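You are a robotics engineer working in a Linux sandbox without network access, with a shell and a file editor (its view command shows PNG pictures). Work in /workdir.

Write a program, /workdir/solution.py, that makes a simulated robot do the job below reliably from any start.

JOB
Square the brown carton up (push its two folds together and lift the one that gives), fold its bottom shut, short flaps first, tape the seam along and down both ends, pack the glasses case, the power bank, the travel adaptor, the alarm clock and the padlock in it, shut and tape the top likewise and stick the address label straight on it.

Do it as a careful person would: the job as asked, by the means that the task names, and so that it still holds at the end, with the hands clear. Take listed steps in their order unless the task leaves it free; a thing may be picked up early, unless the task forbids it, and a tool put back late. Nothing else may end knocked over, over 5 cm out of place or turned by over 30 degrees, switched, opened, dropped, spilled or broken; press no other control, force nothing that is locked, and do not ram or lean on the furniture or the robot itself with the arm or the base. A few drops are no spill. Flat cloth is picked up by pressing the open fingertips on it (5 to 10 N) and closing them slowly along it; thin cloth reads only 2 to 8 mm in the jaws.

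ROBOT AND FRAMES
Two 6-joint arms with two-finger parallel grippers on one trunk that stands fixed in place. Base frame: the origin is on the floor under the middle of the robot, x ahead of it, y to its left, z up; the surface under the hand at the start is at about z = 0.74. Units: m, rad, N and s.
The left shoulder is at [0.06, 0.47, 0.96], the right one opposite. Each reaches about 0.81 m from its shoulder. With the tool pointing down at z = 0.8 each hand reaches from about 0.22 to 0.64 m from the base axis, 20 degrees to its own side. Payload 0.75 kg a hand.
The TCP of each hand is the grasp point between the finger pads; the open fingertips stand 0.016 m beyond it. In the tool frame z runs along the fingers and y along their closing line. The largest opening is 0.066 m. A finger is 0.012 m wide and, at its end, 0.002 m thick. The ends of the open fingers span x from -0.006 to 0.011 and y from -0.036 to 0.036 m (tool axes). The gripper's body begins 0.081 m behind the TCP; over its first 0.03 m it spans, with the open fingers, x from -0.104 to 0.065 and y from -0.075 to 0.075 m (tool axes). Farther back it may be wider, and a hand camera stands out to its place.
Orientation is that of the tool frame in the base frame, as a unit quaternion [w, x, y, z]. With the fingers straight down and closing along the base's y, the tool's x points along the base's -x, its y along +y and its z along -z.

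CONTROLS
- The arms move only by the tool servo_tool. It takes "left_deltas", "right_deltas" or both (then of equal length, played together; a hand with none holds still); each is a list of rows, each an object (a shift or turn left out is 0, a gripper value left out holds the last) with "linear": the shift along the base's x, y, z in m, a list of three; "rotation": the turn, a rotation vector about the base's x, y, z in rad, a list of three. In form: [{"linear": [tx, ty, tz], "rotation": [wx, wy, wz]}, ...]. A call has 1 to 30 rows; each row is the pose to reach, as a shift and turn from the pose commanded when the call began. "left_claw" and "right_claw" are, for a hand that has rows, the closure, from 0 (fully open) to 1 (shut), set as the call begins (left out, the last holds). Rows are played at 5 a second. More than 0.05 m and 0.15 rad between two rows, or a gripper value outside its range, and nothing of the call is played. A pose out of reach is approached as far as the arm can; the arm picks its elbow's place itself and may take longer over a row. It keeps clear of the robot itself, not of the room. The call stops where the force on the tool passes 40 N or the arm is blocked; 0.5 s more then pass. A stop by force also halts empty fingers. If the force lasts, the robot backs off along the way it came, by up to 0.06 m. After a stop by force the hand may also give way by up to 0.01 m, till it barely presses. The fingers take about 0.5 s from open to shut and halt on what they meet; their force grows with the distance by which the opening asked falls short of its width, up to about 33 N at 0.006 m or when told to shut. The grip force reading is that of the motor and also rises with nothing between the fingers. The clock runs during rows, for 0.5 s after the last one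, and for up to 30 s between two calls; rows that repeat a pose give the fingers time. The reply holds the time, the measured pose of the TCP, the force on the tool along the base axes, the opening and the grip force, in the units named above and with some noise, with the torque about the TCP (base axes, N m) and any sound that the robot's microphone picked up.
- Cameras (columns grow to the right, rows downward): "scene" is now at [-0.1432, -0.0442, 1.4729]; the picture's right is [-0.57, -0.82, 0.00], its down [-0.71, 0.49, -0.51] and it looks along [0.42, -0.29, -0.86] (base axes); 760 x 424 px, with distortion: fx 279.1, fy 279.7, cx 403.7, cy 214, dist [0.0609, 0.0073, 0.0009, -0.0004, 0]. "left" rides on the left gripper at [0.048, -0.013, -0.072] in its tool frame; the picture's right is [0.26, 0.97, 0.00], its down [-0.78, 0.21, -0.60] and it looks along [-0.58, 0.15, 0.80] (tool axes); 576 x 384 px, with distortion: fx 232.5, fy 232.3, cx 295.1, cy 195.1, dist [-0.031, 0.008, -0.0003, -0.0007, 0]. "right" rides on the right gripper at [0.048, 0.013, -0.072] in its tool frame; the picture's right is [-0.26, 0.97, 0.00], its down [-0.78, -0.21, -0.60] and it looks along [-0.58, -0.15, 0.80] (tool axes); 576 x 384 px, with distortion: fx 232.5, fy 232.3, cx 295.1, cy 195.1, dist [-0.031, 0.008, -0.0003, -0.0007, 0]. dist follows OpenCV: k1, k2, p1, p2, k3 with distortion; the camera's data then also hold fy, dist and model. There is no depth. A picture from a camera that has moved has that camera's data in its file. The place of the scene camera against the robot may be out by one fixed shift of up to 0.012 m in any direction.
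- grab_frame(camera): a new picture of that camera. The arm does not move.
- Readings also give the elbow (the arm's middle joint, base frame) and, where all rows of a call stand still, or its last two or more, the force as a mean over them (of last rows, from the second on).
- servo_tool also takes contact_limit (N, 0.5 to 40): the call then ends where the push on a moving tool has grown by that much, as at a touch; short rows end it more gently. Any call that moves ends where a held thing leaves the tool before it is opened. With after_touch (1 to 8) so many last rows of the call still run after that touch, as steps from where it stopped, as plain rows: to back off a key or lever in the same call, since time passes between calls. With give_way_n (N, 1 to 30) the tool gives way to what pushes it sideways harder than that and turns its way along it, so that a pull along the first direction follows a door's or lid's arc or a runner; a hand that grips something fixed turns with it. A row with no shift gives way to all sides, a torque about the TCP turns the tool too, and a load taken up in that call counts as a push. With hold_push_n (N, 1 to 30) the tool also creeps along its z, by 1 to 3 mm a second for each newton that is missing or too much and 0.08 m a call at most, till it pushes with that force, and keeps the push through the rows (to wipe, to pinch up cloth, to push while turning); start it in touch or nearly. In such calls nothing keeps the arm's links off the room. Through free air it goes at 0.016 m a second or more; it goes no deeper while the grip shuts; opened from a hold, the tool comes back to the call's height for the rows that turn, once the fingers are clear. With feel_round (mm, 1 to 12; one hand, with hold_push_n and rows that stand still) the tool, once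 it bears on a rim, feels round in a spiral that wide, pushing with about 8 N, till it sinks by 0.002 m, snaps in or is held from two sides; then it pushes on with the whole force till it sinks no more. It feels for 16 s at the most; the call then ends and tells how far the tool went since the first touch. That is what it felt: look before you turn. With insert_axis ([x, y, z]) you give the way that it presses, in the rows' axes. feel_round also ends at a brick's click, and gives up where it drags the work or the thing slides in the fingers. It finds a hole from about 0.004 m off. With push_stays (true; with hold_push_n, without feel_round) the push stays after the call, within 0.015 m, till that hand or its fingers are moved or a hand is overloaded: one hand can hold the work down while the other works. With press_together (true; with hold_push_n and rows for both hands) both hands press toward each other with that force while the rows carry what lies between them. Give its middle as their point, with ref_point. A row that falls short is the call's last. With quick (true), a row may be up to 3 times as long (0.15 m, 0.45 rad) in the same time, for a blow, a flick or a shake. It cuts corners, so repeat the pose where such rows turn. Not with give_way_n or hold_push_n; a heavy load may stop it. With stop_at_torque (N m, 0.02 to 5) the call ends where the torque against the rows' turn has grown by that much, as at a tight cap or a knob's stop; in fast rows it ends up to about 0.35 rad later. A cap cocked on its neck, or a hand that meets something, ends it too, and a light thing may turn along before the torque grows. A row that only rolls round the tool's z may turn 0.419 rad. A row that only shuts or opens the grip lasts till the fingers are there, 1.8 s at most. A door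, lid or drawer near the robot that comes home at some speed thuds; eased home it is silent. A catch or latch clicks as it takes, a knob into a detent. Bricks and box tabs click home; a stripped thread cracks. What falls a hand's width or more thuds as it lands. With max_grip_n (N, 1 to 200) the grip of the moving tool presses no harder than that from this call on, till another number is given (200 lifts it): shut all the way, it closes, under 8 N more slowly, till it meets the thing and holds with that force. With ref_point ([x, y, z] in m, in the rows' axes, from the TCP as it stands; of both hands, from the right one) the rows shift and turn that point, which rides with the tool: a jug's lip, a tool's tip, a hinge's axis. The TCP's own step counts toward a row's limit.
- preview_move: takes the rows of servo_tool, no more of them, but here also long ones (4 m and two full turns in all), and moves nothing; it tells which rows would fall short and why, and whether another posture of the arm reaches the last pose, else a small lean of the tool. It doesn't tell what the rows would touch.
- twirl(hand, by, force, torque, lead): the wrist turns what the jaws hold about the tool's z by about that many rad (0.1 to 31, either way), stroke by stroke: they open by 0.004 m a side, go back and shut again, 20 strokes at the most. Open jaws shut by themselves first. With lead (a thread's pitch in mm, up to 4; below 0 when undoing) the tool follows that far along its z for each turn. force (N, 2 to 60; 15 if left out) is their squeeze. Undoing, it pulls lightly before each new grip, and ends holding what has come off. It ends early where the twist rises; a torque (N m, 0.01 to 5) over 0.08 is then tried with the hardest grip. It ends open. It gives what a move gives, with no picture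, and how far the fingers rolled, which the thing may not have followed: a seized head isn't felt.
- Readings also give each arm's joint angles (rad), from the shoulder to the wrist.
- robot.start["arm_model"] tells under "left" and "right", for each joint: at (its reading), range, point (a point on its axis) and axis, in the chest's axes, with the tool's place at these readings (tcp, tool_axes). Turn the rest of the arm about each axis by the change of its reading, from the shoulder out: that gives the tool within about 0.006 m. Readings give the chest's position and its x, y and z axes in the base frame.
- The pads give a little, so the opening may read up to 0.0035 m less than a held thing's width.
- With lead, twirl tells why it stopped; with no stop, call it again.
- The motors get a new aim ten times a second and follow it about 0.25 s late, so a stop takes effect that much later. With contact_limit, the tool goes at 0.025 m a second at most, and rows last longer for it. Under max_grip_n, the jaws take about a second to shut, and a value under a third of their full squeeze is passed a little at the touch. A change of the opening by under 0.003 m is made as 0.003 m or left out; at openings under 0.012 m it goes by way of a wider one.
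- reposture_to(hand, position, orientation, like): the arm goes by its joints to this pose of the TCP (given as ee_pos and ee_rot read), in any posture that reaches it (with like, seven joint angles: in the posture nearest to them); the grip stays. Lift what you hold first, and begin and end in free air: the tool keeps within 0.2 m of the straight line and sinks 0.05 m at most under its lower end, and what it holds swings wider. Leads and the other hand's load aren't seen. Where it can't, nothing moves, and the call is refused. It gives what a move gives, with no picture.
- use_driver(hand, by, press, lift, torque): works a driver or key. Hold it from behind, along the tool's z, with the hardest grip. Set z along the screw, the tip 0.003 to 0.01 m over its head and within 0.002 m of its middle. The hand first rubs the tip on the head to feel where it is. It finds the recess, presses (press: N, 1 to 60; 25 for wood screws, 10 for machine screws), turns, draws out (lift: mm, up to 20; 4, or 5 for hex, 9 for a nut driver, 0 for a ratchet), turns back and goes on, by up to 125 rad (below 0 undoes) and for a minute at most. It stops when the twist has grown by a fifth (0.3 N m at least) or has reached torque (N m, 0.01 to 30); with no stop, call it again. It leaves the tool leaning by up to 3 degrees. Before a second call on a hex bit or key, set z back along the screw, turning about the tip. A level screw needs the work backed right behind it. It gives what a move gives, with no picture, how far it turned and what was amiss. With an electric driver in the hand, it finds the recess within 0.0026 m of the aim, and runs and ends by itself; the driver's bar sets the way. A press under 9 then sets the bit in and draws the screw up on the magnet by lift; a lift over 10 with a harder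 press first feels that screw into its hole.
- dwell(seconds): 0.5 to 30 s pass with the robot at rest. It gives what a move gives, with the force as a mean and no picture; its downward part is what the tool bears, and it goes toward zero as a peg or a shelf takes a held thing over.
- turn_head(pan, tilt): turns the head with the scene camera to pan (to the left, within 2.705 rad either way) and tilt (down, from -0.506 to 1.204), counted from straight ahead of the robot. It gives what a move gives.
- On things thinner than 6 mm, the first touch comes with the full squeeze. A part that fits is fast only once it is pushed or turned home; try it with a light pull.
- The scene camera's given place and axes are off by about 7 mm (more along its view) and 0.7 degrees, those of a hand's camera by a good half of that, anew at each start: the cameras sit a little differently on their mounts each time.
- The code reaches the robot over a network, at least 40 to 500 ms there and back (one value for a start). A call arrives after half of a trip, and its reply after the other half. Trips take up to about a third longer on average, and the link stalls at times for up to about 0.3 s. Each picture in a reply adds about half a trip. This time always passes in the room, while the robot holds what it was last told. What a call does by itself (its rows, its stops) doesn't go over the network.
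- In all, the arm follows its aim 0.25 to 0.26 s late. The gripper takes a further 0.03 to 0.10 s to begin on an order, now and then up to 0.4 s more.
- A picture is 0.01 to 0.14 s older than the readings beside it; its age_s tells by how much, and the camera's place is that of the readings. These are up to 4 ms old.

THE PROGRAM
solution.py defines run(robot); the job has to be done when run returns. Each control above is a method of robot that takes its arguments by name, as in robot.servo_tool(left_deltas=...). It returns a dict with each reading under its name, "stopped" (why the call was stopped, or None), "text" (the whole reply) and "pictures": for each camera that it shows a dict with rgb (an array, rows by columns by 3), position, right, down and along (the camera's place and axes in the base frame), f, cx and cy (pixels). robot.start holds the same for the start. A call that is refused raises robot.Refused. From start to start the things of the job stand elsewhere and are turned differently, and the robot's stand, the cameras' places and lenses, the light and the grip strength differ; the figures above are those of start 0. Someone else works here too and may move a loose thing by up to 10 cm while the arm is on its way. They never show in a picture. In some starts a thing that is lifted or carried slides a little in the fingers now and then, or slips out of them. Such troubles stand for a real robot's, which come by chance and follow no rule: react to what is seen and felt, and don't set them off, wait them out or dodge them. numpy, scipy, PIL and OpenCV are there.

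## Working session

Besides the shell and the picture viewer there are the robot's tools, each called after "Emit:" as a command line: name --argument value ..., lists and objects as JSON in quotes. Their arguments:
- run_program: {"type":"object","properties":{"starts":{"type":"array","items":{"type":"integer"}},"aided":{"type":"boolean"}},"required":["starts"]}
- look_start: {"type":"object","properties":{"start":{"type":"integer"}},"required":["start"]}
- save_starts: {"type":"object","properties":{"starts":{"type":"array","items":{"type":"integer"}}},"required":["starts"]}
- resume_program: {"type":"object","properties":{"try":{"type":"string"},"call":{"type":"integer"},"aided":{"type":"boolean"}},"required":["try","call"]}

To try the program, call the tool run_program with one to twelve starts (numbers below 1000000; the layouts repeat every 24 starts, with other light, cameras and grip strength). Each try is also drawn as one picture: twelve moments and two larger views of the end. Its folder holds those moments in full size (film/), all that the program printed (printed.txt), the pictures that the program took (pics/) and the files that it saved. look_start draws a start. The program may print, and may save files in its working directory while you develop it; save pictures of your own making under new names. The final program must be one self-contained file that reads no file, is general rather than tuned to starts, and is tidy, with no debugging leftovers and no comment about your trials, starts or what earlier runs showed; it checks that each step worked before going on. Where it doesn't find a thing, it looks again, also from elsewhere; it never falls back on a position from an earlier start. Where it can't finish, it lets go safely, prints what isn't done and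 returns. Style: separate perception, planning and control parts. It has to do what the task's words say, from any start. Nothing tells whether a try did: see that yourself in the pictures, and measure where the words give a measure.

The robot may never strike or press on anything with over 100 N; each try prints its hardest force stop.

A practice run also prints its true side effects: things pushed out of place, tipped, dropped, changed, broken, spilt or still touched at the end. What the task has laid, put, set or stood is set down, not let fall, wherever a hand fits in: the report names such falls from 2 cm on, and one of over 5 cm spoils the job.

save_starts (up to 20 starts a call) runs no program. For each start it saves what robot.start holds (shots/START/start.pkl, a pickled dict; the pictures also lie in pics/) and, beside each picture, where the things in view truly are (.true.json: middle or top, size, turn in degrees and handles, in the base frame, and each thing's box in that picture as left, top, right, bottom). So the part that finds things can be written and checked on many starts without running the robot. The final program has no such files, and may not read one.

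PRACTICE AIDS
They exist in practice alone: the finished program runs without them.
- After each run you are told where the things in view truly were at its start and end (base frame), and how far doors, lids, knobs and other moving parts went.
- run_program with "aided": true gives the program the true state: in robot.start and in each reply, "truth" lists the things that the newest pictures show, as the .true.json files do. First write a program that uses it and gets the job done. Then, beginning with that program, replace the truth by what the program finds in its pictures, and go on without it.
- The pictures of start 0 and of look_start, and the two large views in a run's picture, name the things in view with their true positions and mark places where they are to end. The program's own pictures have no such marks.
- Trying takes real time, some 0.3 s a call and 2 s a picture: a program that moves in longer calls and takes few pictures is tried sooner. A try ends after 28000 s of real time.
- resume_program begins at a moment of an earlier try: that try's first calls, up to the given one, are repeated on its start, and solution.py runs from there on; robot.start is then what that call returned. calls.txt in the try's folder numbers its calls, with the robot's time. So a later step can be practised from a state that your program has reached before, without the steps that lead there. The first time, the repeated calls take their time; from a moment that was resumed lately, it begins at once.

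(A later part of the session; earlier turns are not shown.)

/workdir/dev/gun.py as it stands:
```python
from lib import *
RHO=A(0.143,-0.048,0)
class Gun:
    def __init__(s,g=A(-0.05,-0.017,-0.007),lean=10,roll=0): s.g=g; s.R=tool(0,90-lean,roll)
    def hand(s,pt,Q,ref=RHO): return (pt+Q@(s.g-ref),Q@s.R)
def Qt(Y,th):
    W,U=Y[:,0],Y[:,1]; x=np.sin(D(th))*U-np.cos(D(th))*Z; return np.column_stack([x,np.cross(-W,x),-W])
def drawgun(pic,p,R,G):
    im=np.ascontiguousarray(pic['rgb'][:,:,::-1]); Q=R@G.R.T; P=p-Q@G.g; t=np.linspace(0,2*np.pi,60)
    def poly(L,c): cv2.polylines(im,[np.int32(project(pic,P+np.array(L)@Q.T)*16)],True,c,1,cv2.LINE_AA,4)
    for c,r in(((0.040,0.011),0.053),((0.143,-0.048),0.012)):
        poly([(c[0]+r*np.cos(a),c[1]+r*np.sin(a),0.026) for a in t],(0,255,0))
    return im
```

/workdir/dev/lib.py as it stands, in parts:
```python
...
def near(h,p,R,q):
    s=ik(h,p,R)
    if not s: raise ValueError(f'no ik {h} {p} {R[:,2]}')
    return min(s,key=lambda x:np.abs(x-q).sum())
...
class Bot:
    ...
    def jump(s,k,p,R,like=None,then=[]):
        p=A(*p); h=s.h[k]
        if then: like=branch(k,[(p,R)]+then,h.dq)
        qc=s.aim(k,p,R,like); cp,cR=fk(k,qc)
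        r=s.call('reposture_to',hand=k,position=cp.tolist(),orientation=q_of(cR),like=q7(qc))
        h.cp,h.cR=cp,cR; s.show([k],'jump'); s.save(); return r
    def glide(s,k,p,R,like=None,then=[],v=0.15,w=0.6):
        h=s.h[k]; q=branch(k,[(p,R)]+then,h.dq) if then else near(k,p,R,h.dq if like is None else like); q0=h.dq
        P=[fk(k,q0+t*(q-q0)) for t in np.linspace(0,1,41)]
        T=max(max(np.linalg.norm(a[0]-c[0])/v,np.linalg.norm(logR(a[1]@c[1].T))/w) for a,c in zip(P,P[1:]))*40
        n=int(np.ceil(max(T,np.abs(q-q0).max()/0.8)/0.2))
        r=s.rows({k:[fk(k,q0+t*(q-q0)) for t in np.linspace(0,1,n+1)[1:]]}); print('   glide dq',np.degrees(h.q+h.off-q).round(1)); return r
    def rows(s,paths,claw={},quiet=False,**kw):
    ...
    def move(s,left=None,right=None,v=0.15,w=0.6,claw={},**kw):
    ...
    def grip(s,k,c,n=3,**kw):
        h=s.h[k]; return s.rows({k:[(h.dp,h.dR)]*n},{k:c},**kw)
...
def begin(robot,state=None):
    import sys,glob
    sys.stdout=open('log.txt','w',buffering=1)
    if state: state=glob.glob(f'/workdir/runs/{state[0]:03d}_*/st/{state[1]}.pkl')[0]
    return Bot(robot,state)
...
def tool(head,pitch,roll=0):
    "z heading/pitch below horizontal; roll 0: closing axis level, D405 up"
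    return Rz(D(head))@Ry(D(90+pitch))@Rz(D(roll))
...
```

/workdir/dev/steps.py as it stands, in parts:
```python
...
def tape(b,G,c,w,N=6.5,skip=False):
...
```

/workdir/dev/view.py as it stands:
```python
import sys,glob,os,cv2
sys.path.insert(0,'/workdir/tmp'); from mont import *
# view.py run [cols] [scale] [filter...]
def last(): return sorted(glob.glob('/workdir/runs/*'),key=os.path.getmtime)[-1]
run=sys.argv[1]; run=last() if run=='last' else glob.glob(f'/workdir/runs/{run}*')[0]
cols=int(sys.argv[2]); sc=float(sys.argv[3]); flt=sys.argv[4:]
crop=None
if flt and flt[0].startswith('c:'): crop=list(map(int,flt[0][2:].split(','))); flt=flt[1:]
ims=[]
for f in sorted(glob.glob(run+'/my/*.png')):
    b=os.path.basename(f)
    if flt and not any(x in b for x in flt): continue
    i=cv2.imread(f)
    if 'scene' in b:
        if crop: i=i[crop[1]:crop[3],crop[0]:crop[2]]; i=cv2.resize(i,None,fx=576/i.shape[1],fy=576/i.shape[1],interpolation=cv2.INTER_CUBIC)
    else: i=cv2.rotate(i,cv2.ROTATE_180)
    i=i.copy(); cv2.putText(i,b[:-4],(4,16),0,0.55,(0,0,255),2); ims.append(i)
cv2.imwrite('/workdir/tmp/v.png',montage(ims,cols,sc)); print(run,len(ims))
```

Emit:
resume_program --try "076_start14" --call 247 --aided true

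```text
start 14: the program crashed; ended at 383 s after 14 calls; force stops 0; side effects: post carton back bottom is still touched; post gun is still touched; picture: runs/078_start14/film.png
truly, at the start (base frame, m): brown carton middle [0.497, -0.145, 0.742], turned -90.0 degrees; glasses case middle [0.437, 0.213, 0.757], turned -2.0 degrees; brown carton inside top [0.455, -0.145, 0.841], turned -90.0 degrees; power bank middle [0.427, 0.128, 0.751], turned 3.0 degrees; travel adaptor middle [0.559, 0.03, 0.759], turned -88.0 degrees; alarm clock middle [0.487, 0.043, 0.752], turned -95.0 degrees; padlock middle [0.41, 0.307, 0.749], turned -45.0 degrees; address label middle [0.63, 0.168, 0.815], turned -90.0 degrees; brown carton left bottom flap middle [0.403, -0.117, 0.749], turned to 0.0 degrees (shut 90.0, open 0.0); brown carton front bottom flap middle [0.399, -0.145, 0.742], turned to 0.0 degrees (shut 90.0, open 0.0); label feeder middle [0.648, 0.168, 0.777], turned -90.0 degrees; brown carton left wall middle [0.497, -0.117, 0.749], turned to 2.0 degrees (shut 90.0, open 0.0); brown carton back bottom flap middle [0.399, -0.34, 0.752], turned to 0.0 degrees (shut 90.0, open 0.0); brown carton right bottom flap middle [0.403, -0.368, 0.745], turned to -0.0 degrees (shut 90.0, open 0.0)
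truly, at the end (base frame, m): brown carton middle [0.355, -0.283, 0.886], turned -67.0 degrees; glasses case middle [0.437, 0.213, 0.757], turned -2.0 degrees; brown carton inside top [0.446, -0.244, 0.929], turned -67.0 degrees; power bank middle [0.432, 0.134, 0.751], turned 4.0 degrees; travel adaptor middle [0.545, 0.079, 0.759], turned -137.0 degrees; alarm clock middle [0.5, 0.343, 0.752], turned -95.0 degrees; padlock middle [0.41, 0.307, 0.749], turned -45.0 degrees; address label middle [0.63, 0.168, 0.815], turned -90.0 degrees; red tape gun middle [0.344, -0.013, 1.002], turned -68.0 degrees; brown carton left bottom flap middle [0.416, -0.173, 0.931], turned to 89.9 degrees (shut 90.0, open 0.0); brown carton left wall middle [0.397, -0.127, 0.886], turned to 90.0 degrees (shut 90.0, open 0.0); brown carton back bottom flap middle [0.492, -0.225, 0.934], turned to 90.2 degrees (shut 90.0, open 0.0); brown carton back wall middle [0.538, -0.205, 0.886], turned to 90.0 degrees (shut 90.0, open 0.0); brown carton left top flap middle [0.397, -0.127, 0.793], turned to -0.0 degrees (shut 90.0, open 0.0); brown carton front bottom flap middle [0.4, -0.264, 0.934], turned to 90.2 degrees (shut 90.0, open 0.0); brown carton back top flap middle [0.537, -0.206, 0.789], turned to 1.1 degrees (shut 90.0, open 0.0)
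truly, parts that move: brown carton left bottom flap turns from 90 (shut) to 0 (open) degrees: 0 at the start, 0 to 90 on the way, 89.9 at the end; brown carton front bottom flap turns from 90 (shut) to 0 (open) degrees: 0 at the start, 0 to 90.2 on the way, 90.2 at the end; brown carton left wall turns from 90 (shut) to 0 (open) degrees: 2 at the start, 2 to 90 on the way, 90 at the end; brown carton back bottom flap turns from 90 (shut) to 0 (open) degrees: 0 at the start, 0 to 90.2 on the way, 90.2 at the end; brown carton right bottom flap turns from 90 (shut) to 0 (open) degrees: -0 at the start, -0 to -0 on the way, -0 at the end; brown carton back wall turns from 90 (shut) to 0 (open) degrees: 90 at the start, 90 to 90 on the way, 90 at the end; brown carton left top flap turns from 90 (shut) to 0 (open) degrees: -0 at the start, -0 to -0 on the way, -0 at the end; brown carton back top flap turns from 90 (shut) to 0 (open) degrees: 1.1 at the start, 1.1 to 1.1 on the way, 1.1 at the end
Traceback (most recent call last):
  File "solution.py", line 11, in run
    for z in (-0.03,-0.015,-0.005): go(0.1405,z,-70,-U*3,0.02,-Z*10+U*2)
                                    ~~^^^^^^^^^^^^^^^^^^^^^^^^^^^^^^^^^^
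  File "/workdir/dev/steps.py", line 61, in go
    else: HL.F=L; b.move(right=T(u,z,th),left=(None,None),v=v,w=0.35,quiet=True)
                  ~~~~~~^^^^^^^^^^^^^^^^^^^^^^^^^^^^^^^^^^^^^^^^^^^^^^^^^^^^^^^^
  File "/workdir/dev/lib.py", line 176, in move
    return s.rows(paths,claw,**kw)
           ~~~~~~^^^^^^^^^^^^^^^^^
  File "/workdir/dev/lib.py", line 145, in rows
    h=s.h[k]; v=[fk(k,s.aim(k,A(*p),R)) for p,R in (v+[v[-1]]*(n-len(v)))[i:i+30]]
                      ~~~~~^^^^^^^^^^^
  File "/workdir/dev/lib.py", line 118, in aim
    h=s.h[k]; q=near(k,p,R,h.dq) if q is None else q
                ~~~~^^^^^^^^^^^^
  File "/workdir/dev/lib.py", line 61, in near
    if not s: raise ValueError(f'no ik {h} {p} {R[:,2]}')
              ^^^^^^^^^^^^^^^^^^^^^^^^^^^^^^^^^^^^^^^^^^^
ValueError: no ik right [0.3385 0.0361 1.0102] [ 0.873  -0.4115 -0.262 ]
```

```bash
cd /workdir; dev/log 80 | sed 's/T .*|/T/'; python3 dev/view.py last 2 1.0 c:280,150,480,280
```

```text
/workdir/runs/078_start14/
248 roller u,w,z [126. -1. 12.] tz 0.07 0.022
249 roller u,w,z [137. 0. 9.] tz 0.1 0.022
 T carton [0.355, -0.283, 0.886] yaw -67.0 tilt 90; gun [0.356, -0.037, 1.063] yaw -68.0 tilt 90
251 roller u,w,z [139. 1. 5.] tz 0.16 0.022
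252 roller u,w,z [142. -2. -6.] tz 0.28 0.022
 T carton [0.355, -0.283, 0.886] yaw -67.0 tilt 90; gun [0.346, -0.02, 1.035] yaw -68.0 tilt 90
254 roller u,w,z [142. -2. -8.] tz 0.25 0.022
255 roller u,w,z [142. -3. -11.] tz 0.36 0.022
256 roller u,w,z [141. -2. -16.] tz 0.39 0.022
257 roller u,w,z [141. -2. -30.] tz 0.4 0.022
258 roller u,w,z [141. -3. -33.] tz 0.33 0.022
259 roller u,w,z [141. -2. -41.] tz 0.32 0.022
 T carton [0.355, -0.283, 0.886] yaw -67.0 tilt 90; gun [0.345, -0.019, 0.999] yaw -68.0 tilt 90
261 roller u,w,z [141. 0. -29.] tz 0.32 0.022
                      ~~~~~^^^^^^^^^^^
  File "/workdir/dev/lib.py", line 118, in aim
    h=s.h[k]; q=near(k,p,R,h.dq) if q is None else q
                ~~~~^^^^^^^^^^^^
  File "/workdir/dev/lib.py", line 61, in near
    if not s: raise ValueError(f'no ik {h} {p} {R[:,2]}')
              ^^^^^^^^^^^^^^^^^^^^^^^^^^^^^^^^^^^^^^^^^^^
ValueError: no ik right [0.3385 0.0361 1.0102] [ 0.873  -0.4115 -0.262 ]
/workdir/runs/078_start14 3
```

View /workdir/tmp/v.png

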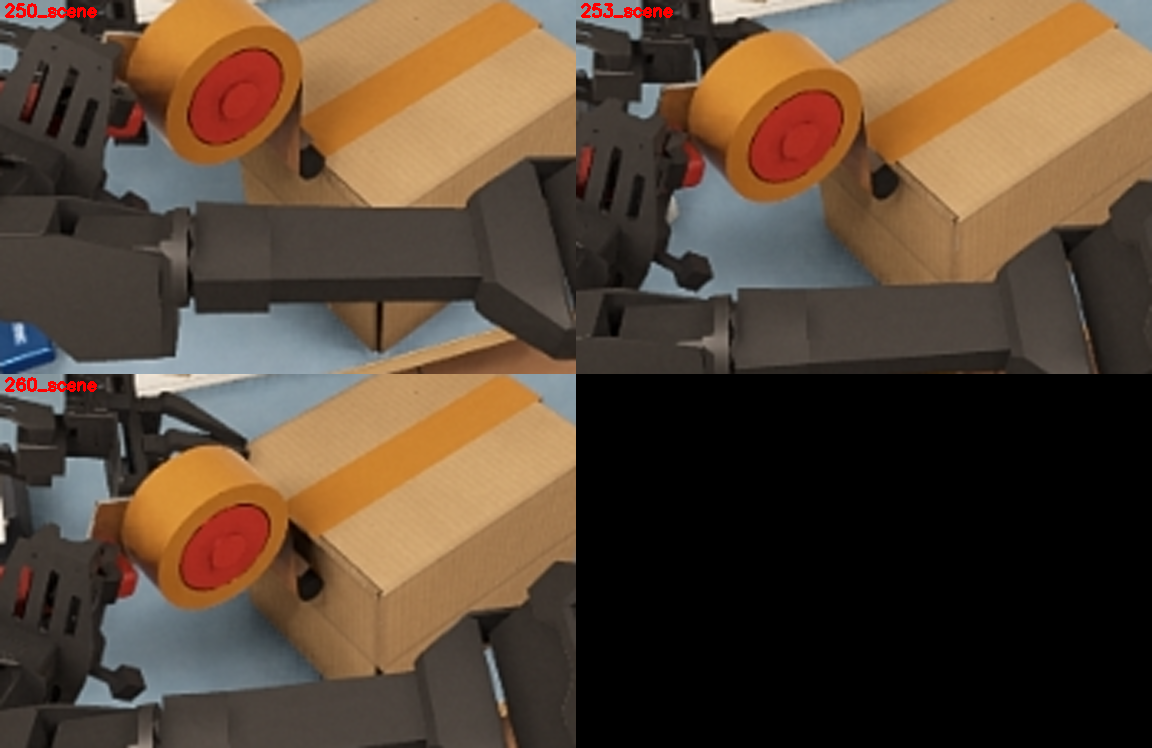

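```bash
cd /workdir
cat >> dev/steps.py <<'E'
def gunback(b,G,P,yaw):
    HR=b.h['right']; Q=Rz(D(yaw)); O=np.zeros(3); p,R=G.hand(P,Q,O); HR.Fat=O
    q=min(ik('right',p,R),key=lambda q:abs(q[3]-1.5)+abs(q[5]-1.2))
    b.glide('right',p+Z*0.1,R,like=near('right',p+Z*0.1,R,q)); b.see('scene','gun')
    b.move(right=[(p+Z*0.015,R)],v=0.08); b.move(right=[(p-Z*0.003,R)],v=0.02); b.see('scene','gun'); HR.load=None
    b.grip('right',0.3,5); b.move(right=[(p-R[:,2]*0.03+Z*0.01,R),(p-R[:,2]*0.03+Z*0.12,R)],v=0.08); b.see('scene','gun')
E
cat > solution.py <<'E'
import sys; sys.path.insert(0,'/workdir/dev')
from steps import *
def run(robot):
    b=begin(robot,(76,275)); HL,HR=b.h['left'],b.h['right']
    G=Gun(A(-0.037,-0.017,-0.007),50,180); Y=Rz(D(27)); W,U=Y[:,0],Y[:,1]; c=A(0.454,-0.247,0.9345)
    gunback(b,G,A(0.511,-0.57,0.769),5)
    b.jump('right',c-U*0.22-W*0.05+Z*0.0,Y@tool(60,50,0)); b.pic('right')
    b.jump('left',c+U*0.22-W*0.0+Z*0.0,Y@tool(-90,40,0)); b.pic('left')
E
BOX="dict(centre=[0.347,-0.194,0.886],yaw=-80)" dev/dry | tail
```

```text
dry ok
```

Emit:
resume_program --try "076_start14" --call 275 --aided true

```text
start 14: the program ran to its end; ended at 428 s after 12 calls; force stops 0; side effects: none; picture: runs/079_start14/film.png
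truly, at the start (base frame, m): brown carton middle [0.497, -0.145, 0.742], turned -90.0 degrees; glasses case middle [0.437, 0.213, 0.757], turned -2.0 degrees; brown carton inside top [0.455, -0.145, 0.841], turned -90.0 degrees; power bank middle [0.427, 0.128, 0.751], turned 3.0 degrees; travel adaptor middle [0.559, 0.03, 0.759], turned -88.0 degrees; alarm clock middle [0.487, 0.043, 0.752], turned -95.0 degrees; padlock middle [0.41, 0.307, 0.749], turned -45.0 degrees; address label middle [0.63, 0.168, 0.815], turned -90.0 degrees; brown carton left bottom flap middle [0.403, -0.117, 0.749], turned to 0.0 degrees (shut 90.0, open 0.0); brown carton front bottom flap middle [0.399, -0.145, 0.742], turned to 0.0 degrees (shut 90.0, open 0.0); label feeder middle [0.648, 0.168, 0.777], turned -90.0 degrees; brown carton left wall middle [0.497, -0.117, 0.749], turned to 2.0 degrees (shut 90.0, open 0.0); brown carton back bottom flap middle [0.399, -0.34, 0.752], turned to 0.0 degrees (shut 90.0, open 0.0); brown carton right bottom flap middle [0.403, -0.368, 0.745], turned to -0.0 degrees (shut 90.0, open 0.0)
truly, at the end (base frame, m): brown carton middle [0.366, -0.292, 0.886], turned -63.0 degrees; glasses case middle [0.437, 0.213, 0.757], turned -2.0 degrees; brown carton inside top [0.454, -0.247, 0.929], turned -63.0 degrees; power bank middle [0.432, 0.134, 0.751], turned 4.0 degrees; alarm clock middle [0.5, 0.343, 0.752], turned -95.0 degrees; padlock middle [0.41, 0.307, 0.749], turned -45.0 degrees; address label middle [0.63, 0.168, 0.815], turned -90.0 degrees; brown carton left wall middle [0.396, -0.134, 0.886], turned to 90.0 degrees (shut 90.0, open 0.0); brown carton right wall middle [0.512, -0.36, 0.886], turned to 90.0 degrees (shut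 90.0, open 0.0); brown carton left bottom flap middle [0.419, -0.178, 0.931], turned to 89.9 degrees (shut 90.0, open 0.0); brown carton right bottom flap middle [0.49, -0.316, 0.931], turned to 89.9 degrees (shut 90.0, open 0.0); brown carton left top flap middle [0.396, -0.134, 0.793], turned to -0.0 degrees (shut 90.0, open 0.0); brown carton right top flap middle [0.512, -0.36, 0.793], turned to 0.2 degrees (shut 90.0, open 0.0); red tape gun middle [0.516, -0.572, 0.769], turned 5.0 degrees; brown carton front bottom flap middle [0.41, -0.27, 0.935], turned to 90.1 degrees (shut 90.0, open 0.0); brown carton back bottom flap middle [0.499, -0.224, 0.935], turned to 90.1 degrees (shut 90.0, open 0.0)
truly, parts that move: brown carton left bottom flap turns from 90 (shut) to 0 (open) degrees: 0 at the start, 0 to 90 on the way, 89.9 at the end; brown carton front bottom flap turns from 90 (shut) to 0 (open) degrees: 0 at the start, 0 to 90.2 on the way, 90.1 at the end; brown carton left wall turns from 90 (shut) to 0 (open) degrees: 2 at the start, 2 to 90 on the way, 90 at the end; brown carton back bottom flap turns from 90 (shut) to 0 (open) degrees: 0 at the start, 0 to 90.2 on the way, 90.1 at the end; brown carton right bottom flap turns from 90 (shut) to 0 (open) degrees: -0 at the start, -0 to 89.9 on the way, 89.9 at the end; brown carton back wall turns from 90 (shut) to 0 (open) degrees: 90 at the start, 90 to 90 on the way, 90 at the end; brown carton left top flap turns from 90 (shut) to 0 (open) degrees: -0 at the start, -0 to -0 on the way, -0 at the end; brown carton back top flap turns from 90 (shut) to 0 (open) degrees: 1.1 at the start, 0.3 to 1.1 on the way, 0.3 at the end
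```

```bash
cd /workdir; dev/log 80 | sed 's/T .*|/T/'; python3 dev/view.py last 2 1.0 right left
```

```text
/workdir/runs/079_start14/
[276 t=411.2] r p=[0.476 -0.587 0.86] err=[0.3 3.1 -2.2] rerr=[-0. -0.3 0.7] f=[8.8 -5.7 -11.6] op=0.022 g=21.3
 glide dq [0.2 0.5 0.2 1.2 0.8 -1.7]
 T carton [0.366, -0.292, 0.886] yaw -63.0 tilt 90; gun [0.514, -0.569, 0.869] yaw 5.0 tilt 1
[278 t=413.8] r p=[0.476 -0.589 0.779] err=[0.2 0.7 2.5] rerr=[-0.3 -0.3 0.3] f=[-6.1 2.3 3.1] op=0.022 g=20.8
[279 t=415.6] r p=[0.477 -0.59 0.761] err=[1.4 0.2 2.1] rerr=[0. -0.7 0.] f=[-4.6 2.5 5.1] op=0.022 g=21.0
 T carton [0.366, -0.292, 0.886] yaw -63.0 tilt 90; gun [0.516, -0.572, 0.77] yaw 5.0 tilt 1
[281 t=417.9] r p=[0.478 -0.592 0.761] err=[2.2 -1.4 2.4] rerr=[-0.1 -0.8 -0.2] f=[-1.7 0.9 3.1] op=0.0459 g=0.0
[282 t=420.7] r p=[0.453 -0.592 0.9] err=[-0.2 0.3 -1.1] rerr=[0.3 -0.4 0.1] f=[0.5 -1.2 -4.5] op=0.0459 g=0.1
 T carton [0.366, -0.292, 0.886] yaw -63.0 tilt 90; gun [0.516, -0.572, 0.769] yaw 5.0 tilt 0
[284 t=424.4] jump r p=[0.509 -0.467 0.936] err=[0.2 -0.9 1.3] rerr=[-0. 0.1 0.2] f=[-10.2 2.7 0.9] op=0.0459 g=0.1
[286 t=427.3] jump l p=[0.355 -0.051 0.934] err=[0.5 -0.1 -0.9] rerr=[0.1 0.1 -0.2] f=[7. -11.1 -3.8] op=0.0133 g=0.0
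/workdir/runs/079_start14 2
```

View /workdir/tmp/v.png

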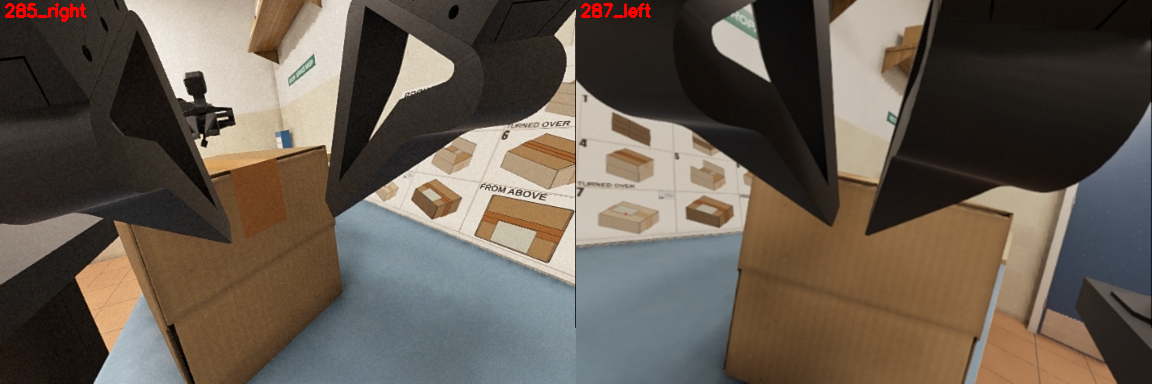

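```bash
cd /workdir
cat > solution.py <<'E'
import sys; sys.path.insert(0,'/workdir/dev')
from steps import *
def run(robot):
    b=begin(robot,(76,242)); HL,HR=b.h['left'],b.h['right']
    G=Gun(A(-0.037,-0.017,-0.007),50,180); Y=Rz(D(23)); W,U=Y[:,0],Y[:,1]; c=A(0.4461,-0.2431,0.9345)+W*0.004
    T,go=tape(b,G,c,23,skip='tools')
    def rip(): return 'heard: rip' in b.last['text']
    go(0.05,0.026,-12,Z*0); go(0.05,0.026,20,Z*0); go(0.05,0.026,38,Z*0); b.see('scene','gun')
    for th in (38,35,32,29,26,23):
        print('th',th); go(0.05+(38-th)*0.0003,0.011,th,-Z*3,0.008)
        if rip(): break
    b.see('scene','gun')
    go(0.055,0.022,th,Z*0); go(0.074,0.022,0,Z*0); c+=W*0.022
    for i in range(8):
        print('w',22-3*i); go(0.074,0.011,0,-Z*2,0.02)
        if rip(): break
        go(0.074,0.018,0,Z*0); c-=W*0.003; go(0.074,0.018,0,Z*0)
    b.see('scene','gun'); c[:]=A(0.4461,-0.2431,0.9345)+W*0.004
    go(0.075,0.022,0,Z*0); c-=W*0.022;  go(0.095,0.022,0,Z*0)
    for i in range(8):
        print('w',-22+3*i); go(0.095,0.011,0,-Z*2,0.02)
        if rip(): break
        go(0.095,0.018,0,Z*0); c+=W*0.003; go(0.095,0.018,0,Z*0)
    b.see('scene','gun')
E
```

```text
(no output)
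```

Emit:
resume_program --try "076_start14" --call 242 --aided true

```text
start 14: the program ran to its end; ended at 416 s after 51 calls; force stops 0; side effects: post carton back bottom is still touched; post gun is still touched; picture: runs/080_start14/film.png
truly, at the start (base frame, m): brown carton middle [0.497, -0.145, 0.742], turned -90.0 degrees; glasses case middle [0.437, 0.213, 0.757], turned -2.0 degrees; brown carton inside top [0.455, -0.145, 0.841], turned -90.0 degrees; power bank middle [0.427, 0.128, 0.751], turned 3.0 degrees; travel adaptor middle [0.559, 0.03, 0.759], turned -88.0 degrees; alarm clock middle [0.487, 0.043, 0.752], turned -95.0 degrees; padlock middle [0.41, 0.307, 0.749], turned -45.0 degrees; address label middle [0.63, 0.168, 0.815], turned -90.0 degrees; brown carton left bottom flap middle [0.403, -0.117, 0.749], turned to 0.0 degrees (shut 90.0, open 0.0); brown carton front bottom flap middle [0.399, -0.145, 0.742], turned to 0.0 degrees (shut 90.0, open 0.0); label feeder middle [0.648, 0.168, 0.777], turned -90.0 degrees; brown carton left wall middle [0.497, -0.117, 0.749], turned to 2.0 degrees (shut 90.0, open 0.0); brown carton back bottom flap middle [0.399, -0.34, 0.752], turned to 0.0 degrees (shut 90.0, open 0.0); brown carton right bottom flap middle [0.403, -0.368, 0.745], turned to -0.0 degrees (shut 90.0, open 0.0)
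truly, at the end (base frame, m): brown carton middle [0.355, -0.283, 0.886], turned -67.0 degrees; glasses case middle [0.437, 0.213, 0.757], turned -2.0 degrees; brown carton inside top [0.446, -0.244, 0.929], turned -67.0 degrees; power bank middle [0.432, 0.134, 0.751], turned 4.0 degrees; travel adaptor middle [0.545, 0.079, 0.759], turned -137.0 degrees; alarm clock middle [0.5, 0.343, 0.752], turned -95.0 degrees; padlock middle [0.41, 0.307, 0.749], turned -45.0 degrees; address label middle [0.63, 0.168, 0.815], turned -90.0 degrees; red tape gun middle [0.423, -0.204, 1.089], turned 127.0 degrees; brown carton left bottom flap middle [0.416, -0.173, 0.931], turned to 89.9 degrees (shut 90.0, open 0.0); brown carton left wall middle [0.397, -0.127, 0.886], turned to 90.0 degrees (shut 90.0, open 0.0); brown carton back bottom flap middle [0.492, -0.225, 0.935], turned to 90.1 degrees (shut 90.0, open 0.0); brown carton back wall middle [0.538, -0.205, 0.886], turned to 90.0 degrees (shut 90.0, open 0.0); brown carton left top flap middle [0.397, -0.127, 0.793], turned to -0.0 degrees (shut 90.0, open 0.0); brown carton front bottom flap middle [0.4, -0.264, 0.935], turned to 90.1 degrees (shut 90.0, open 0.0); brown carton back top flap middle [0.537, -0.206, 0.789], turned to 1.1 degrees (shut 90.0, open 0.0)
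truly, parts that move: brown carton left bottom flap turns from 90 (shut) to 0 (open) degrees: 0 at the start, 0 to 90 on the way, 89.9 at the end; brown carton front bottom flap turns from 90 (shut) to 0 (open) degrees: 0 at the start, 0 to 90.2 on the way, 90.1 at the end; brown carton left wall turns from 90 (shut) to 0 (open) degrees: 2 at the start, 2 to 90 on the way, 90 at the end; brown carton back bottom flap turns from 90 (shut) to 0 (open) degrees: 0 at the start, 0 to 90.2 on the way, 90.1 at the end; brown carton right bottom flap turns from 90 (shut) to 0 (open) degrees: -0 at the start, -0 to -0 on the way, -0 at the end; brown carton back wall turns from 90 (shut) to 0 (open) degrees: 90 at the start, 90 to 90 on the way, 90 at the end; brown carton left top flap turns from 90 (shut) to 0 (open) degrees: -0 at the start, -0 to -0 on the way, -0 at the end; brown carton back top flap turns from 90 (shut) to 0 (open) degrees: 1.1 at the start, 1.1 to 1.1 on the way, 1.1 at the end
```

```bash
cd /workdir; dev/log 100 | sed 's/T .*|/T/' | grep -v ' 1[6-9]\.\]'
```

```text
/workdir/runs/080_start14/
243 roller u,w,z [52. 3. 28.] tz -0.0 0.022
244 roller u,w,z [48. 3. 27.] tz -0.09 0.022
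245 roller u,w,z [49. 1. 26.] tz -0.16 0.022
 T carton [0.355, -0.283, 0.886] yaw -67.0 tilt 90; gun [0.477, -0.316, 1.043] yaw 113.0 tilt 90
th 38
247 roller u,w,z [50. 0. 11.] tz 0.19 0.022
th 35
 >> 248 heard: rip
248 roller u,w,z [50. -0. 10.] tz 0.22 0.022
 T carton [0.355, -0.283, 0.886] yaw -67.0 tilt 90; gun [0.475, -0.311, 1.034] yaw 113.0 tilt 90
250 roller u,w,z [55. 2. 21.] tz -0.08 0.022
251 roller u,w,z [77. 2. 24.] tz 0.13 0.022
w 22
252 roller u,w,z [74. 0. 12.] tz 0.01 0.022
w 19
255 roller u,w,z [75. 0. 12.] tz 0.17 0.022
256 roller u,w,z [74. 1. 22.] tz -0.01 0.022
w 16
258 roller u,w,z [75. 1. 12.] tz 0.15 0.022
259 roller u,w,z [74. 2. 22.] tz 0.01 0.022
w 13
261 roller u,w,z [75. 1. 12.] tz 0.11 0.022
262 roller u,w,z [74. 2. 21.] tz 0.01 0.022
w 10
264 roller u,w,z [75. 0. 12.] tz 0.11 0.022
w 7
267 roller u,w,z [74. 1. 12.] tz 0.16 0.022
268 roller u,w,z [75. 1. 23.] tz 0.0 0.022
w 4
270 roller u,w,z [75. 1. 12.] tz 0.2 0.022
271 roller u,w,z [76. 2. 20.] tz -0.02 0.022
w 1
 >> 273 heard: rip
273 roller u,w,z [75. -0. 12.] tz 0.12 0.022
 T carton [0.355, -0.283, 0.886] yaw -67.0 tilt 90; gun [0.438, -0.221, 1.089] yaw 115.0 tilt 90
275 roller u,w,z [75. 1. 24.] tz -0.03 0.022
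276 roller u,w,z [96. 1. 22.] tz 0.06 0.022
w -22
277 roller u,w,z [95. 1. 12.] tz 0.13 0.022
278 roller u,w,z [95. 2. 20.] tz 0.05 0.022
279 roller u,w,z [96. 0. 20.] tz 0.01 0.022
w -19
280 roller u,w,z [97. 0. 12.] tz 0.14 0.022
282 roller u,w,z [97. 2. 20.] tz -0.04 0.022
w -16
283 roller u,w,z [97. 3. 11.] tz 0.17 0.022
284 roller u,w,z [95. 1. 20.] tz -0.02 0.022
285 roller u,w,z [96. 1. 20.] tz 0.02 0.022
w -13
286 roller u,w,z [97. 2. 12.] tz 0.16 0.022
288 roller u,w,z [97. 2. 20.] tz -0.01 0.022
w -10
289 roller u,w,z [97. 1. 11.] tz 0.09 0.022
290 roller u,w,z [96. 3. 20.] tz 0.08 0.022
291 roller u,w,z [97. 2. 20.] tz 0.02 0.022
w -7
 >> 292 heard: rip
292 roller u,w,z [97. 2. 12.] tz 0.21 0.022
 T carton [0.355, -0.283, 0.886] yaw -67.0 tilt 90; gun [0.423, -0.204, 1.089] yaw 127.0 tilt 90
```

```bash
cd /workdir
cat > solution.py <<'E'
import sys; sys.path.insert(0,'/workdir/dev')
from steps import *
def run(robot):
    b=begin(robot,(76,247)); HL,HR=b.h['left'],b.h['right']
    G=Gun(A(-0.037,-0.017,-0.007),50,180); Y=Rz(D(23)); W,U=Y[:,0],Y[:,1]; c=A(0.4461,-0.2431,0.9345)+W*0.008
    T,go=tape(b,G,c,23,skip='tools')
    go(0.125,0.012,-52,-Z*1); go(0.134,0.011,-56,-Z*1,0.02)
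    go(0.139,0.005,-59,-Z*1-U,0.01,-Z*10+U*1.5); go(0.14,-0.002,-60,-Z*1-U*2,0.01); b.see('scene','gun')
    for z in np.arange(-0.006,-0.066,-0.005): go(0.1405,z,-60,-U*3-Z*1.5,0.02,-Z*10+U*2)
    b.see('scene','gun')
    for th in range(-55,-15,5):
        go(0.1405,-0.055,th,-U*3,0.06)
        if 'snap' in b.last['text']: break
    go(0.165,-0.05,th,Z*0,L=-Z*8); go(0.16,0.0,-35,Z*0);go(0.16,0.04,-35,Z*0); b.move(right=[T(-0.1,0.08,0),T(-0.25,0.08,30)],v=0.12)
    HL.F=Z*0; b.grip('left',0.8,5); b.move(left=(HL.dp+Z*0.04+U*0.08,None)); b.see('scene','gun')
E
```

```text
(no output)
```

Emit:
resume_program --try "076_start14" --call 247 --aided true

```text
start 14: the program ran to its end; ended at 407 s after 29 calls; force stops 0; side effects: post gun is still touched; picture: runs/081_start14/film.png
truly, at the start (base frame, m): brown carton middle [0.497, -0.145, 0.742], turned -90.0 degrees; glasses case middle [0.437, 0.213, 0.757], turned -2.0 degrees; brown carton inside top [0.455, -0.145, 0.841], turned -90.0 degrees; power bank middle [0.427, 0.128, 0.751], turned 3.0 degrees; travel adaptor middle [0.559, 0.03, 0.759], turned -88.0 degrees; alarm clock middle [0.487, 0.043, 0.752], turned -95.0 degrees; padlock middle [0.41, 0.307, 0.749], turned -45.0 degrees; address label middle [0.63, 0.168, 0.815], turned -90.0 degrees; brown carton left bottom flap middle [0.403, -0.117, 0.749], turned to 0.0 degrees (shut 90.0, open 0.0); brown carton front bottom flap middle [0.399, -0.145, 0.742], turned to 0.0 degrees (shut 90.0, open 0.0); label feeder middle [0.648, 0.168, 0.777], turned -90.0 degrees; brown carton left wall middle [0.497, -0.117, 0.749], turned to 2.0 degrees (shut 90.0, open 0.0); brown carton back bottom flap middle [0.399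, -0.34, 0.752], turned to 0.0 degrees (shut 90.0, open 0.0); brown carton right bottom flap middle [0.403, -0.368, 0.745], turned to -0.0 degrees (shut 90.0, open 0.0)
truly, at the end (base frame, m): brown carton middle [0.355, -0.283, 0.886], turned -67.0 degrees; glasses case middle [0.437, 0.213, 0.757], turned -2.0 degrees; brown carton inside top [0.446, -0.244, 0.929], turned -67.0 degrees; power bank middle [0.432, 0.134, 0.751], turned 4.0 degrees; travel adaptor middle [0.545, 0.079, 0.759], turned -137.0 degrees; alarm clock middle [0.5, 0.343, 0.752], turned -95.0 degrees; padlock middle [0.41, 0.307, 0.749], turned -45.0 degrees; address label middle [0.63, 0.168, 0.815], turned -90.0 degrees; red tape gun middle [0.591, -0.58, 1.111], turned 112.0 degrees; brown carton left wall middle [0.397, -0.127, 0.886], turned to 90.0 degrees (shut 90.0, open 0.0); brown carton left bottom flap middle [0.416, -0.173, 0.931], turned to 89.9 degrees (shut 90.0, open 0.0); brown carton back bottom flap middle [0.492, -0.225, 0.935], turned to 90.1 degrees (shut 90.0, open 0.0); brown carton back wall middle [0.538, -0.205, 0.886], turned to 90.0 degrees (shut 90.0, open 0.0); brown carton left top flap middle [0.397, -0.127, 0.793], turned to -0.0 degrees (shut 90.0, open 0.0); brown carton front bottom flap middle [0.4, -0.264, 0.935], turned to 90.1 degrees (shut 90.0, open 0.0); brown carton back top flap middle [0.537, -0.206, 0.789], turned to 1.1 degrees (shut 90.0, open 0.0)
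truly, parts that move: brown carton left bottom flap turns from 90 (shut) to 0 (open) degrees: 0 at the start, 0 to 90 on the way, 89.9 at the end; brown carton front bottom flap turns from 90 (shut) to 0 (open) degrees: 0 at the start, 0 to 90.2 on the way, 90.1 at the end; brown carton left wall turns from 90 (shut) to 0 (open) degrees: 2 at the start, 2 to 90 on the way, 90 at the end; brown carton back bottom flap turns from 90 (shut) to 0 (open) degrees: 0 at the start, 0 to 90.2 on the way, 90.1 at the end; brown carton right bottom flap turns from 90 (shut) to 0 (open) degrees: -0 at the start, -0 to -0 on the way, -0 at the end; brown carton back wall turns from 90 (shut) to 0 (open) degrees: 90 at the start, 90 to 90 on the way, 90 at the end; brown carton left top flap turns from 90 (shut) to 0 (open) degrees: -0 at the start, -0 to -0 on the way, -0 at the end; brown carton back top flap turns from 90 (shut) to 0 (open) degrees: 1.1 at the start, 1.1 to 1.1 on the way, 1.1 at the end
```

```bash
cd /workdir; dev/log 80 | sed 's/T .*|/T/'; python3 dev/view.py last 3 0.7 c:280,130,500,290
```

```text
/workdir/runs/081_start14/
248 roller u,w,z [126. 0. 12.] tz 0.06 0.022
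249 roller u,w,z [136. 2. 10.] tz 0.11 0.022
250 roller u,w,z [138. 0. 5.] tz 0.17 0.022
251 roller u,w,z [141. 1. 1.] tz 0.17 0.022
 T carton [0.355, -0.283, 0.886] yaw -67.0 tilt 90; gun [0.356, -0.027, 1.051] yaw -68.0 tilt 90
253 roller u,w,z [141. -2. -6.] tz 0.39 0.022
254 roller u,w,z [140. -2. -13.] tz 0.33 0.022
255 roller u,w,z [140. -3. -18.] tz 0.43 0.022
256 roller u,w,z [140. -3. -21.] tz 0.36 0.022
257 roller u,w,z [140. -3. -24.] tz 0.34 0.022
258 roller u,w,z [140. -2. -33.] tz 0.3 0.022
259 roller u,w,z [140. -2. -36.] tz 0.33 0.022
260 roller u,w,z [140. -1. -39.] tz 0.3 0.022
261 roller u,w,z [140. -1. -45.] tz 0.32 0.022
262 roller u,w,z [140. -1. -47.] tz 0.25 0.022
263 roller u,w,z [140. -1. -54.] tz 0.3 0.022
264 roller u,w,z [140. -2. -67.] tz 0.35 0.022
 T carton [0.355, -0.283, 0.886] yaw -67.0 tilt 90; gun [0.355, -0.026, 0.982] yaw -68.0 tilt 90
266 roller u,w,z [138. -1. -54.] tz 0.33 0.022
267 roller u,w,z [138. -3. -55.] tz 0.36 0.022
268 roller u,w,z [138. -2. -54.] tz 0.31 0.022
 >> 269 heard: snap
269 roller u,w,z [138. -2. -54.] tz 0.35 0.022
270 roller u,w,z [165. -0. -48.] tz 0.13 0.022
271 roller u,w,z [160. 1. -1.] tz 0.13 0.022
272 roller u,w,z [161. 1. 40.] tz 0.18 0.022
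[273 t=403.0] r p=[0.602 -0.576 1.154] err=[-0.9 -1.2 -0.6] rerr=[-0.2 -0.3 -0.7] f=[-14.7 6.8 -11.7] op=0.022 g=21.6
[274 t=404.8] l p=[0.486 -0.091 0.949] err=[1.8 0.9 4.] rerr=[-0.3 0.3 0.3] f=[-11.9 9.4 4.3] op=0.0133 g=0.1
[275 t=406.3] l p=[0.455 -0.018 0.986] err=[2. -0.2 0.9] rerr=[-0. 0. 0.3] f=[12.5 -9.8 -4.] op=0.0133 g=0.1
 T carton [0.355, -0.283, 0.886] yaw -67.0 tilt 90; gun [0.591, -0.58, 1.111] yaw 112.0 tilt 90
/workdir/runs/081_start14 3
```

View /workdir/tmp/v.png

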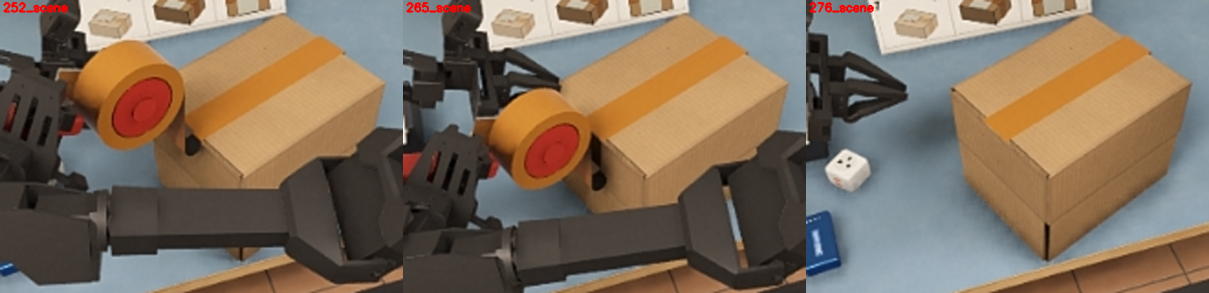

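```bash
cd /workdir
cat > solution.py <<'E'
import sys; sys.path.insert(0,'/workdir/dev')
from steps import *
def run(robot):
    b=begin(robot,(81,253)); HL,HR=b.h['left'],b.h['right']
    G=Gun(A(-0.037,-0.017,-0.007),50,180); Y=Rz(D(23)); W,U=Y[:,0],Y[:,1]; c=A(0.4461,-0.2431,0.9345)+W*0.008
    T,go=tape(b,G,c,23,skip='tools')
    for f in (3,4,5,6,7,8,9):
        print('f',f); go(0.1405,-0.007-f*0.0003,-65,-U*f-Z*1,0.001,-Z*13+U*f*0.8)
        if b.heard: break
    b.see('scene','gun')
    for z in np.arange(-0.015,-0.066,-0.008): go(0.1405,z,-65,-U*f-Z*1.5,0.02)
    b.see('scene','gun')
E
dev/dry | tail -3
```

```text
dry ok
```

Emit:
resume_program --try "081_start14" --call 253 --aided true

```text
start 14: the program ran to its end; ended at 407 s after 15 calls; force stops 0; side effects: post carton back bottom is still touched; post gun is still touched; picture: runs/082_start14/film.png
truly, at the start (base frame, m): brown carton middle [0.497, -0.145, 0.742], turned -90.0 degrees; glasses case middle [0.437, 0.213, 0.757], turned -2.0 degrees; brown carton inside top [0.455, -0.145, 0.841], turned -90.0 degrees; power bank middle [0.427, 0.128, 0.751], turned 3.0 degrees; travel adaptor middle [0.559, 0.03, 0.759], turned -88.0 degrees; alarm clock middle [0.487, 0.043, 0.752], turned -95.0 degrees; padlock middle [0.41, 0.307, 0.749], turned -45.0 degrees; address label middle [0.63, 0.168, 0.815], turned -90.0 degrees; brown carton left bottom flap middle [0.403, -0.117, 0.749], turned to 0.0 degrees (shut 90.0, open 0.0); brown carton front bottom flap middle [0.399, -0.145, 0.742], turned to 0.0 degrees (shut 90.0, open 0.0); label feeder middle [0.648, 0.168, 0.777], turned -90.0 degrees; brown carton left wall middle [0.497, -0.117, 0.749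], turned to 2.0 degrees (shut 90.0, open 0.0); brown carton back bottom flap middle [0.399, -0.34, 0.752], turned to 0.0 degrees (shut 90.0, open 0.0); brown carton right bottom flap middle [0.403, -0.368, 0.745], turned to -0.0 degrees (shut 90.0, open 0.0)
truly, at the end (base frame, m): brown carton middle [0.361, -0.288, 0.887], turned -65.0 degrees; glasses case middle [0.437, 0.213, 0.757], turned -2.0 degrees; brown carton inside top [0.451, -0.246, 0.929], turned -65.0 degrees; power bank middle [0.432, 0.134, 0.751], turned 4.0 degrees; travel adaptor middle [0.545, 0.079, 0.759], turned -137.0 degrees; alarm clock middle [0.5, 0.343, 0.752], turned -95.0 degrees; padlock middle [0.41, 0.307, 0.749], turned -45.0 degrees; address label middle [0.63, 0.168, 0.815], turned -90.0 degrees; red tape gun middle [0.356, -0.023, 0.971], turned -69.0 degrees; brown carton left bottom flap middle [0.419, -0.176, 0.931], turned to 89.9 degrees (shut 90.0, open 0.0); brown carton left wall middle [0.398, -0.131, 0.886], turned to 90.0 degrees (shut 90.0, open 0.0); brown carton back bottom flap middle [0.497, -0.224, 0.935], turned to 90.1 degrees (shut 90.0, open 0.0); brown carton back wall middle [0.541, -0.204, 0.887], turned to 90.0 degrees (shut 90.0, open 0.0); brown carton left top flap middle [0.398, -0.131, 0.793], turned to -0.0 degrees (shut 90.0, open 0.0); brown carton front bottom flap middle [0.406, -0.267, 0.935], turned to 90.1 degrees (shut 90.0, open 0.0); brown carton back top flap middle [0.541, -0.204, 0.789], turned to 0.8 degrees (shut 90.0, open 0.0)
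truly, parts that move: brown carton left bottom flap turns from 90 (shut) to 0 (open) degrees: 0 at the start, 0 to 90 on the way, 89.9 at the end; brown carton front bottom flap turns from 90 (shut) to 0 (open) degrees: 0 at the start, 0 to 90.2 on the way, 90.1 at the end; brown carton left wall turns from 90 (shut) to 0 (open) degrees: 2 at the start, 2 to 90 on the way, 90 at the end; brown carton back bottom flap turns from 90 (shut) to 0 (open) degrees: 0 at the start, 0 to 90.2 on the way, 90.1 at the end; brown carton right bottom flap turns from 90 (shut) to 0 (open) degrees: -0 at the start, -0 to -0 on the way, -0 at the end; brown carton back wall turns from 90 (shut) to 0 (open) degrees: 90 at the start, 90 to 90 on the way, 90 at the end; brown carton left top flap turns from 90 (shut) to 0 (open) degrees: -0 at the start, -0 to -0 on the way, -0 at the end; brown carton back top flap turns from 90 (shut) to 0 (open) degrees: 1.1 at the start, 0.8 to 1.1 on the way, 0.8 at the end
```

```bash
cd /workdir; dev/log 80 | sed 's/T .*|/T/'; python3 dev/view.py last 2 1 c:300,150,460,270
```

```text
/workdir/runs/082_start14/
f 3
256 roller u,w,z [140. -3. -17.] tz 0.4 0.022
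f 4
257 roller u,w,z [141. -2. -14.] tz 0.38 0.022
f 5
258 roller u,w,z [140. -2. -13.] tz 0.34 0.022
f 6
 >> 259 heard: rip
259 roller u,w,z [139. -3. -13.] tz 0.42 0.0223
 T carton [0.355, -0.283, 0.886] yaw -67.0 tilt 90; gun [0.351, -0.019, 1.025] yaw -68.0 tilt 90
261 roller u,w,z [138. -3. -16.] tz 0.45 0.0223
262 roller u,w,z [138. -2. -24.] tz 0.43 0.0223
 >> 263 heard: rip
263 roller u,w,z [138. -2. -32.] tz 0.43 0.0223
264 roller u,w,z [137. -2. -35.] tz 0.41 0.0223
265 roller u,w,z [137. -3. -46.] tz 0.42 0.0223
266 roller u,w,z [136. -2. -52.] tz 0.42 0.0226
267 roller u,w,z [135. -3. -65.] tz 0.29 0.0226
 T carton [0.361, -0.288, 0.887] yaw -65.0 tilt 90; gun [0.356, -0.023, 0.971] yaw -69.0 tilt 89
/workdir/runs/082_start14 2
```

View /workdir/tmp/v.png

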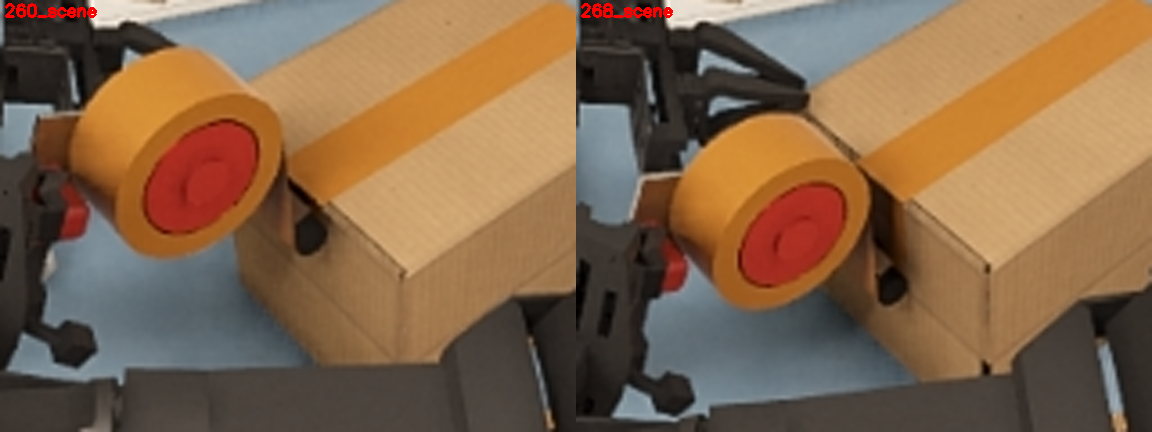

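```bash
cd /workdir
cat >> dev/steps.py <<'E'
def flip(b,c,w,push=0.04,F=9):
    HL,HR=b.h['left'],b.h['right']; Y=Rz(D(w)); W,U=Y[:,0],Y[:,1]; c=A(c[0],c[1],0.882)
    def H(sg,ctr,a,gap=0.0): 
        pitch=np.interp(a,(110,180),(0,16))
        return at(ctr+U*sg*(0.1285+gap),rv(-U*D(a-180))@Y@tool(-90*sg,pitch,0))
    c1=c+U*push
    seq=[(0,0.895),(20,0.925),(45,0.935),(70,0.93),(100,0.90),(130,0.885),(155,0.865),(180,0.83),(180,0.805),(180,0.793)]
    path=lambda sg:[H(sg,A(c1[0],c1[1],z),a) for a,z in seq]
    b.jump('left',*H(1,c1,0,0.03),then=path(1)); b.jump('right',*H(-1,c,0,0.035),then=path(-1))
    b.move(left=H(1,c1,0,0.012),right=H(-1,c,0,0.03),claw={'left':0,'right':0}); b.pic('right'); b.move(right=H(-1,c1,0),v=0.03); b.move(left=H(1,c1,0),v=0.03)
    HL.F=-U*F; HR.F=U*F; b.move(left=(None,None),right=(None,None)); b.rows({k:[(b.h[k].dp,b.h[k].dR)]*4 for k in SH}); b.see()
    for i,(l,r) in enumerate(zip(path(1),path(-1))):
        b.move(left=l,right=r,v=0.06,w=0.5)
        if i%2: b.see()
    HL.F=HR.F=Z*0; b.rows({k:[(b.h[k].dp,b.h[k].dR)]*4 for k in SH})
    b.move(left=(HL.dp+U*0.04+Z*0.02,None),right=(HR.dp-U*0.04+Z*0.02,None)); b.see()
E
cat > solution.py <<'E'
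import sys; sys.path.insert(0,'/workdir/dev')
from steps import *
def run(robot):
    b=begin(robot,(82,268)); HL,HR=b.h['left'],b.h['right']
    G=Gun(A(-0.037,-0.017,-0.007),50,180); Y=Rz(D(23)); W,U=Y[:,0],Y[:,1]; c=A(0.4461,-0.2431,0.9345)+W*0.008
    T,go=tape(b,G,c,23,skip='tools')
    for th in range(-55,-15,5):
        go(0.138,-0.06,th,-U*3,0.06,-Z*12+U*2)
        if 'snap' in b.last['text']: break
    go(0.165,-0.05,th,Z*0,L=-Z*8); go(0.16,0.0,-35,Z*0);go(0.16,0.04,-35,Z*0); b.move(right=[T(-0.1,0.08,0),T(-0.25,0.08,30)],v=0.12)
    HL.F=Z*0; b.grip('left',0.8,5); b.move(left=(HL.dp+Z*0.04+U*0.08,None)); b.see('scene','gun')
    gunback(b,G,A(0.511,-0.57,0.769),5)
    flip(b,A(0.451,-0.246,0),15,0.05)
E
dev/dry | tail -3
```

```text
dry ok
```

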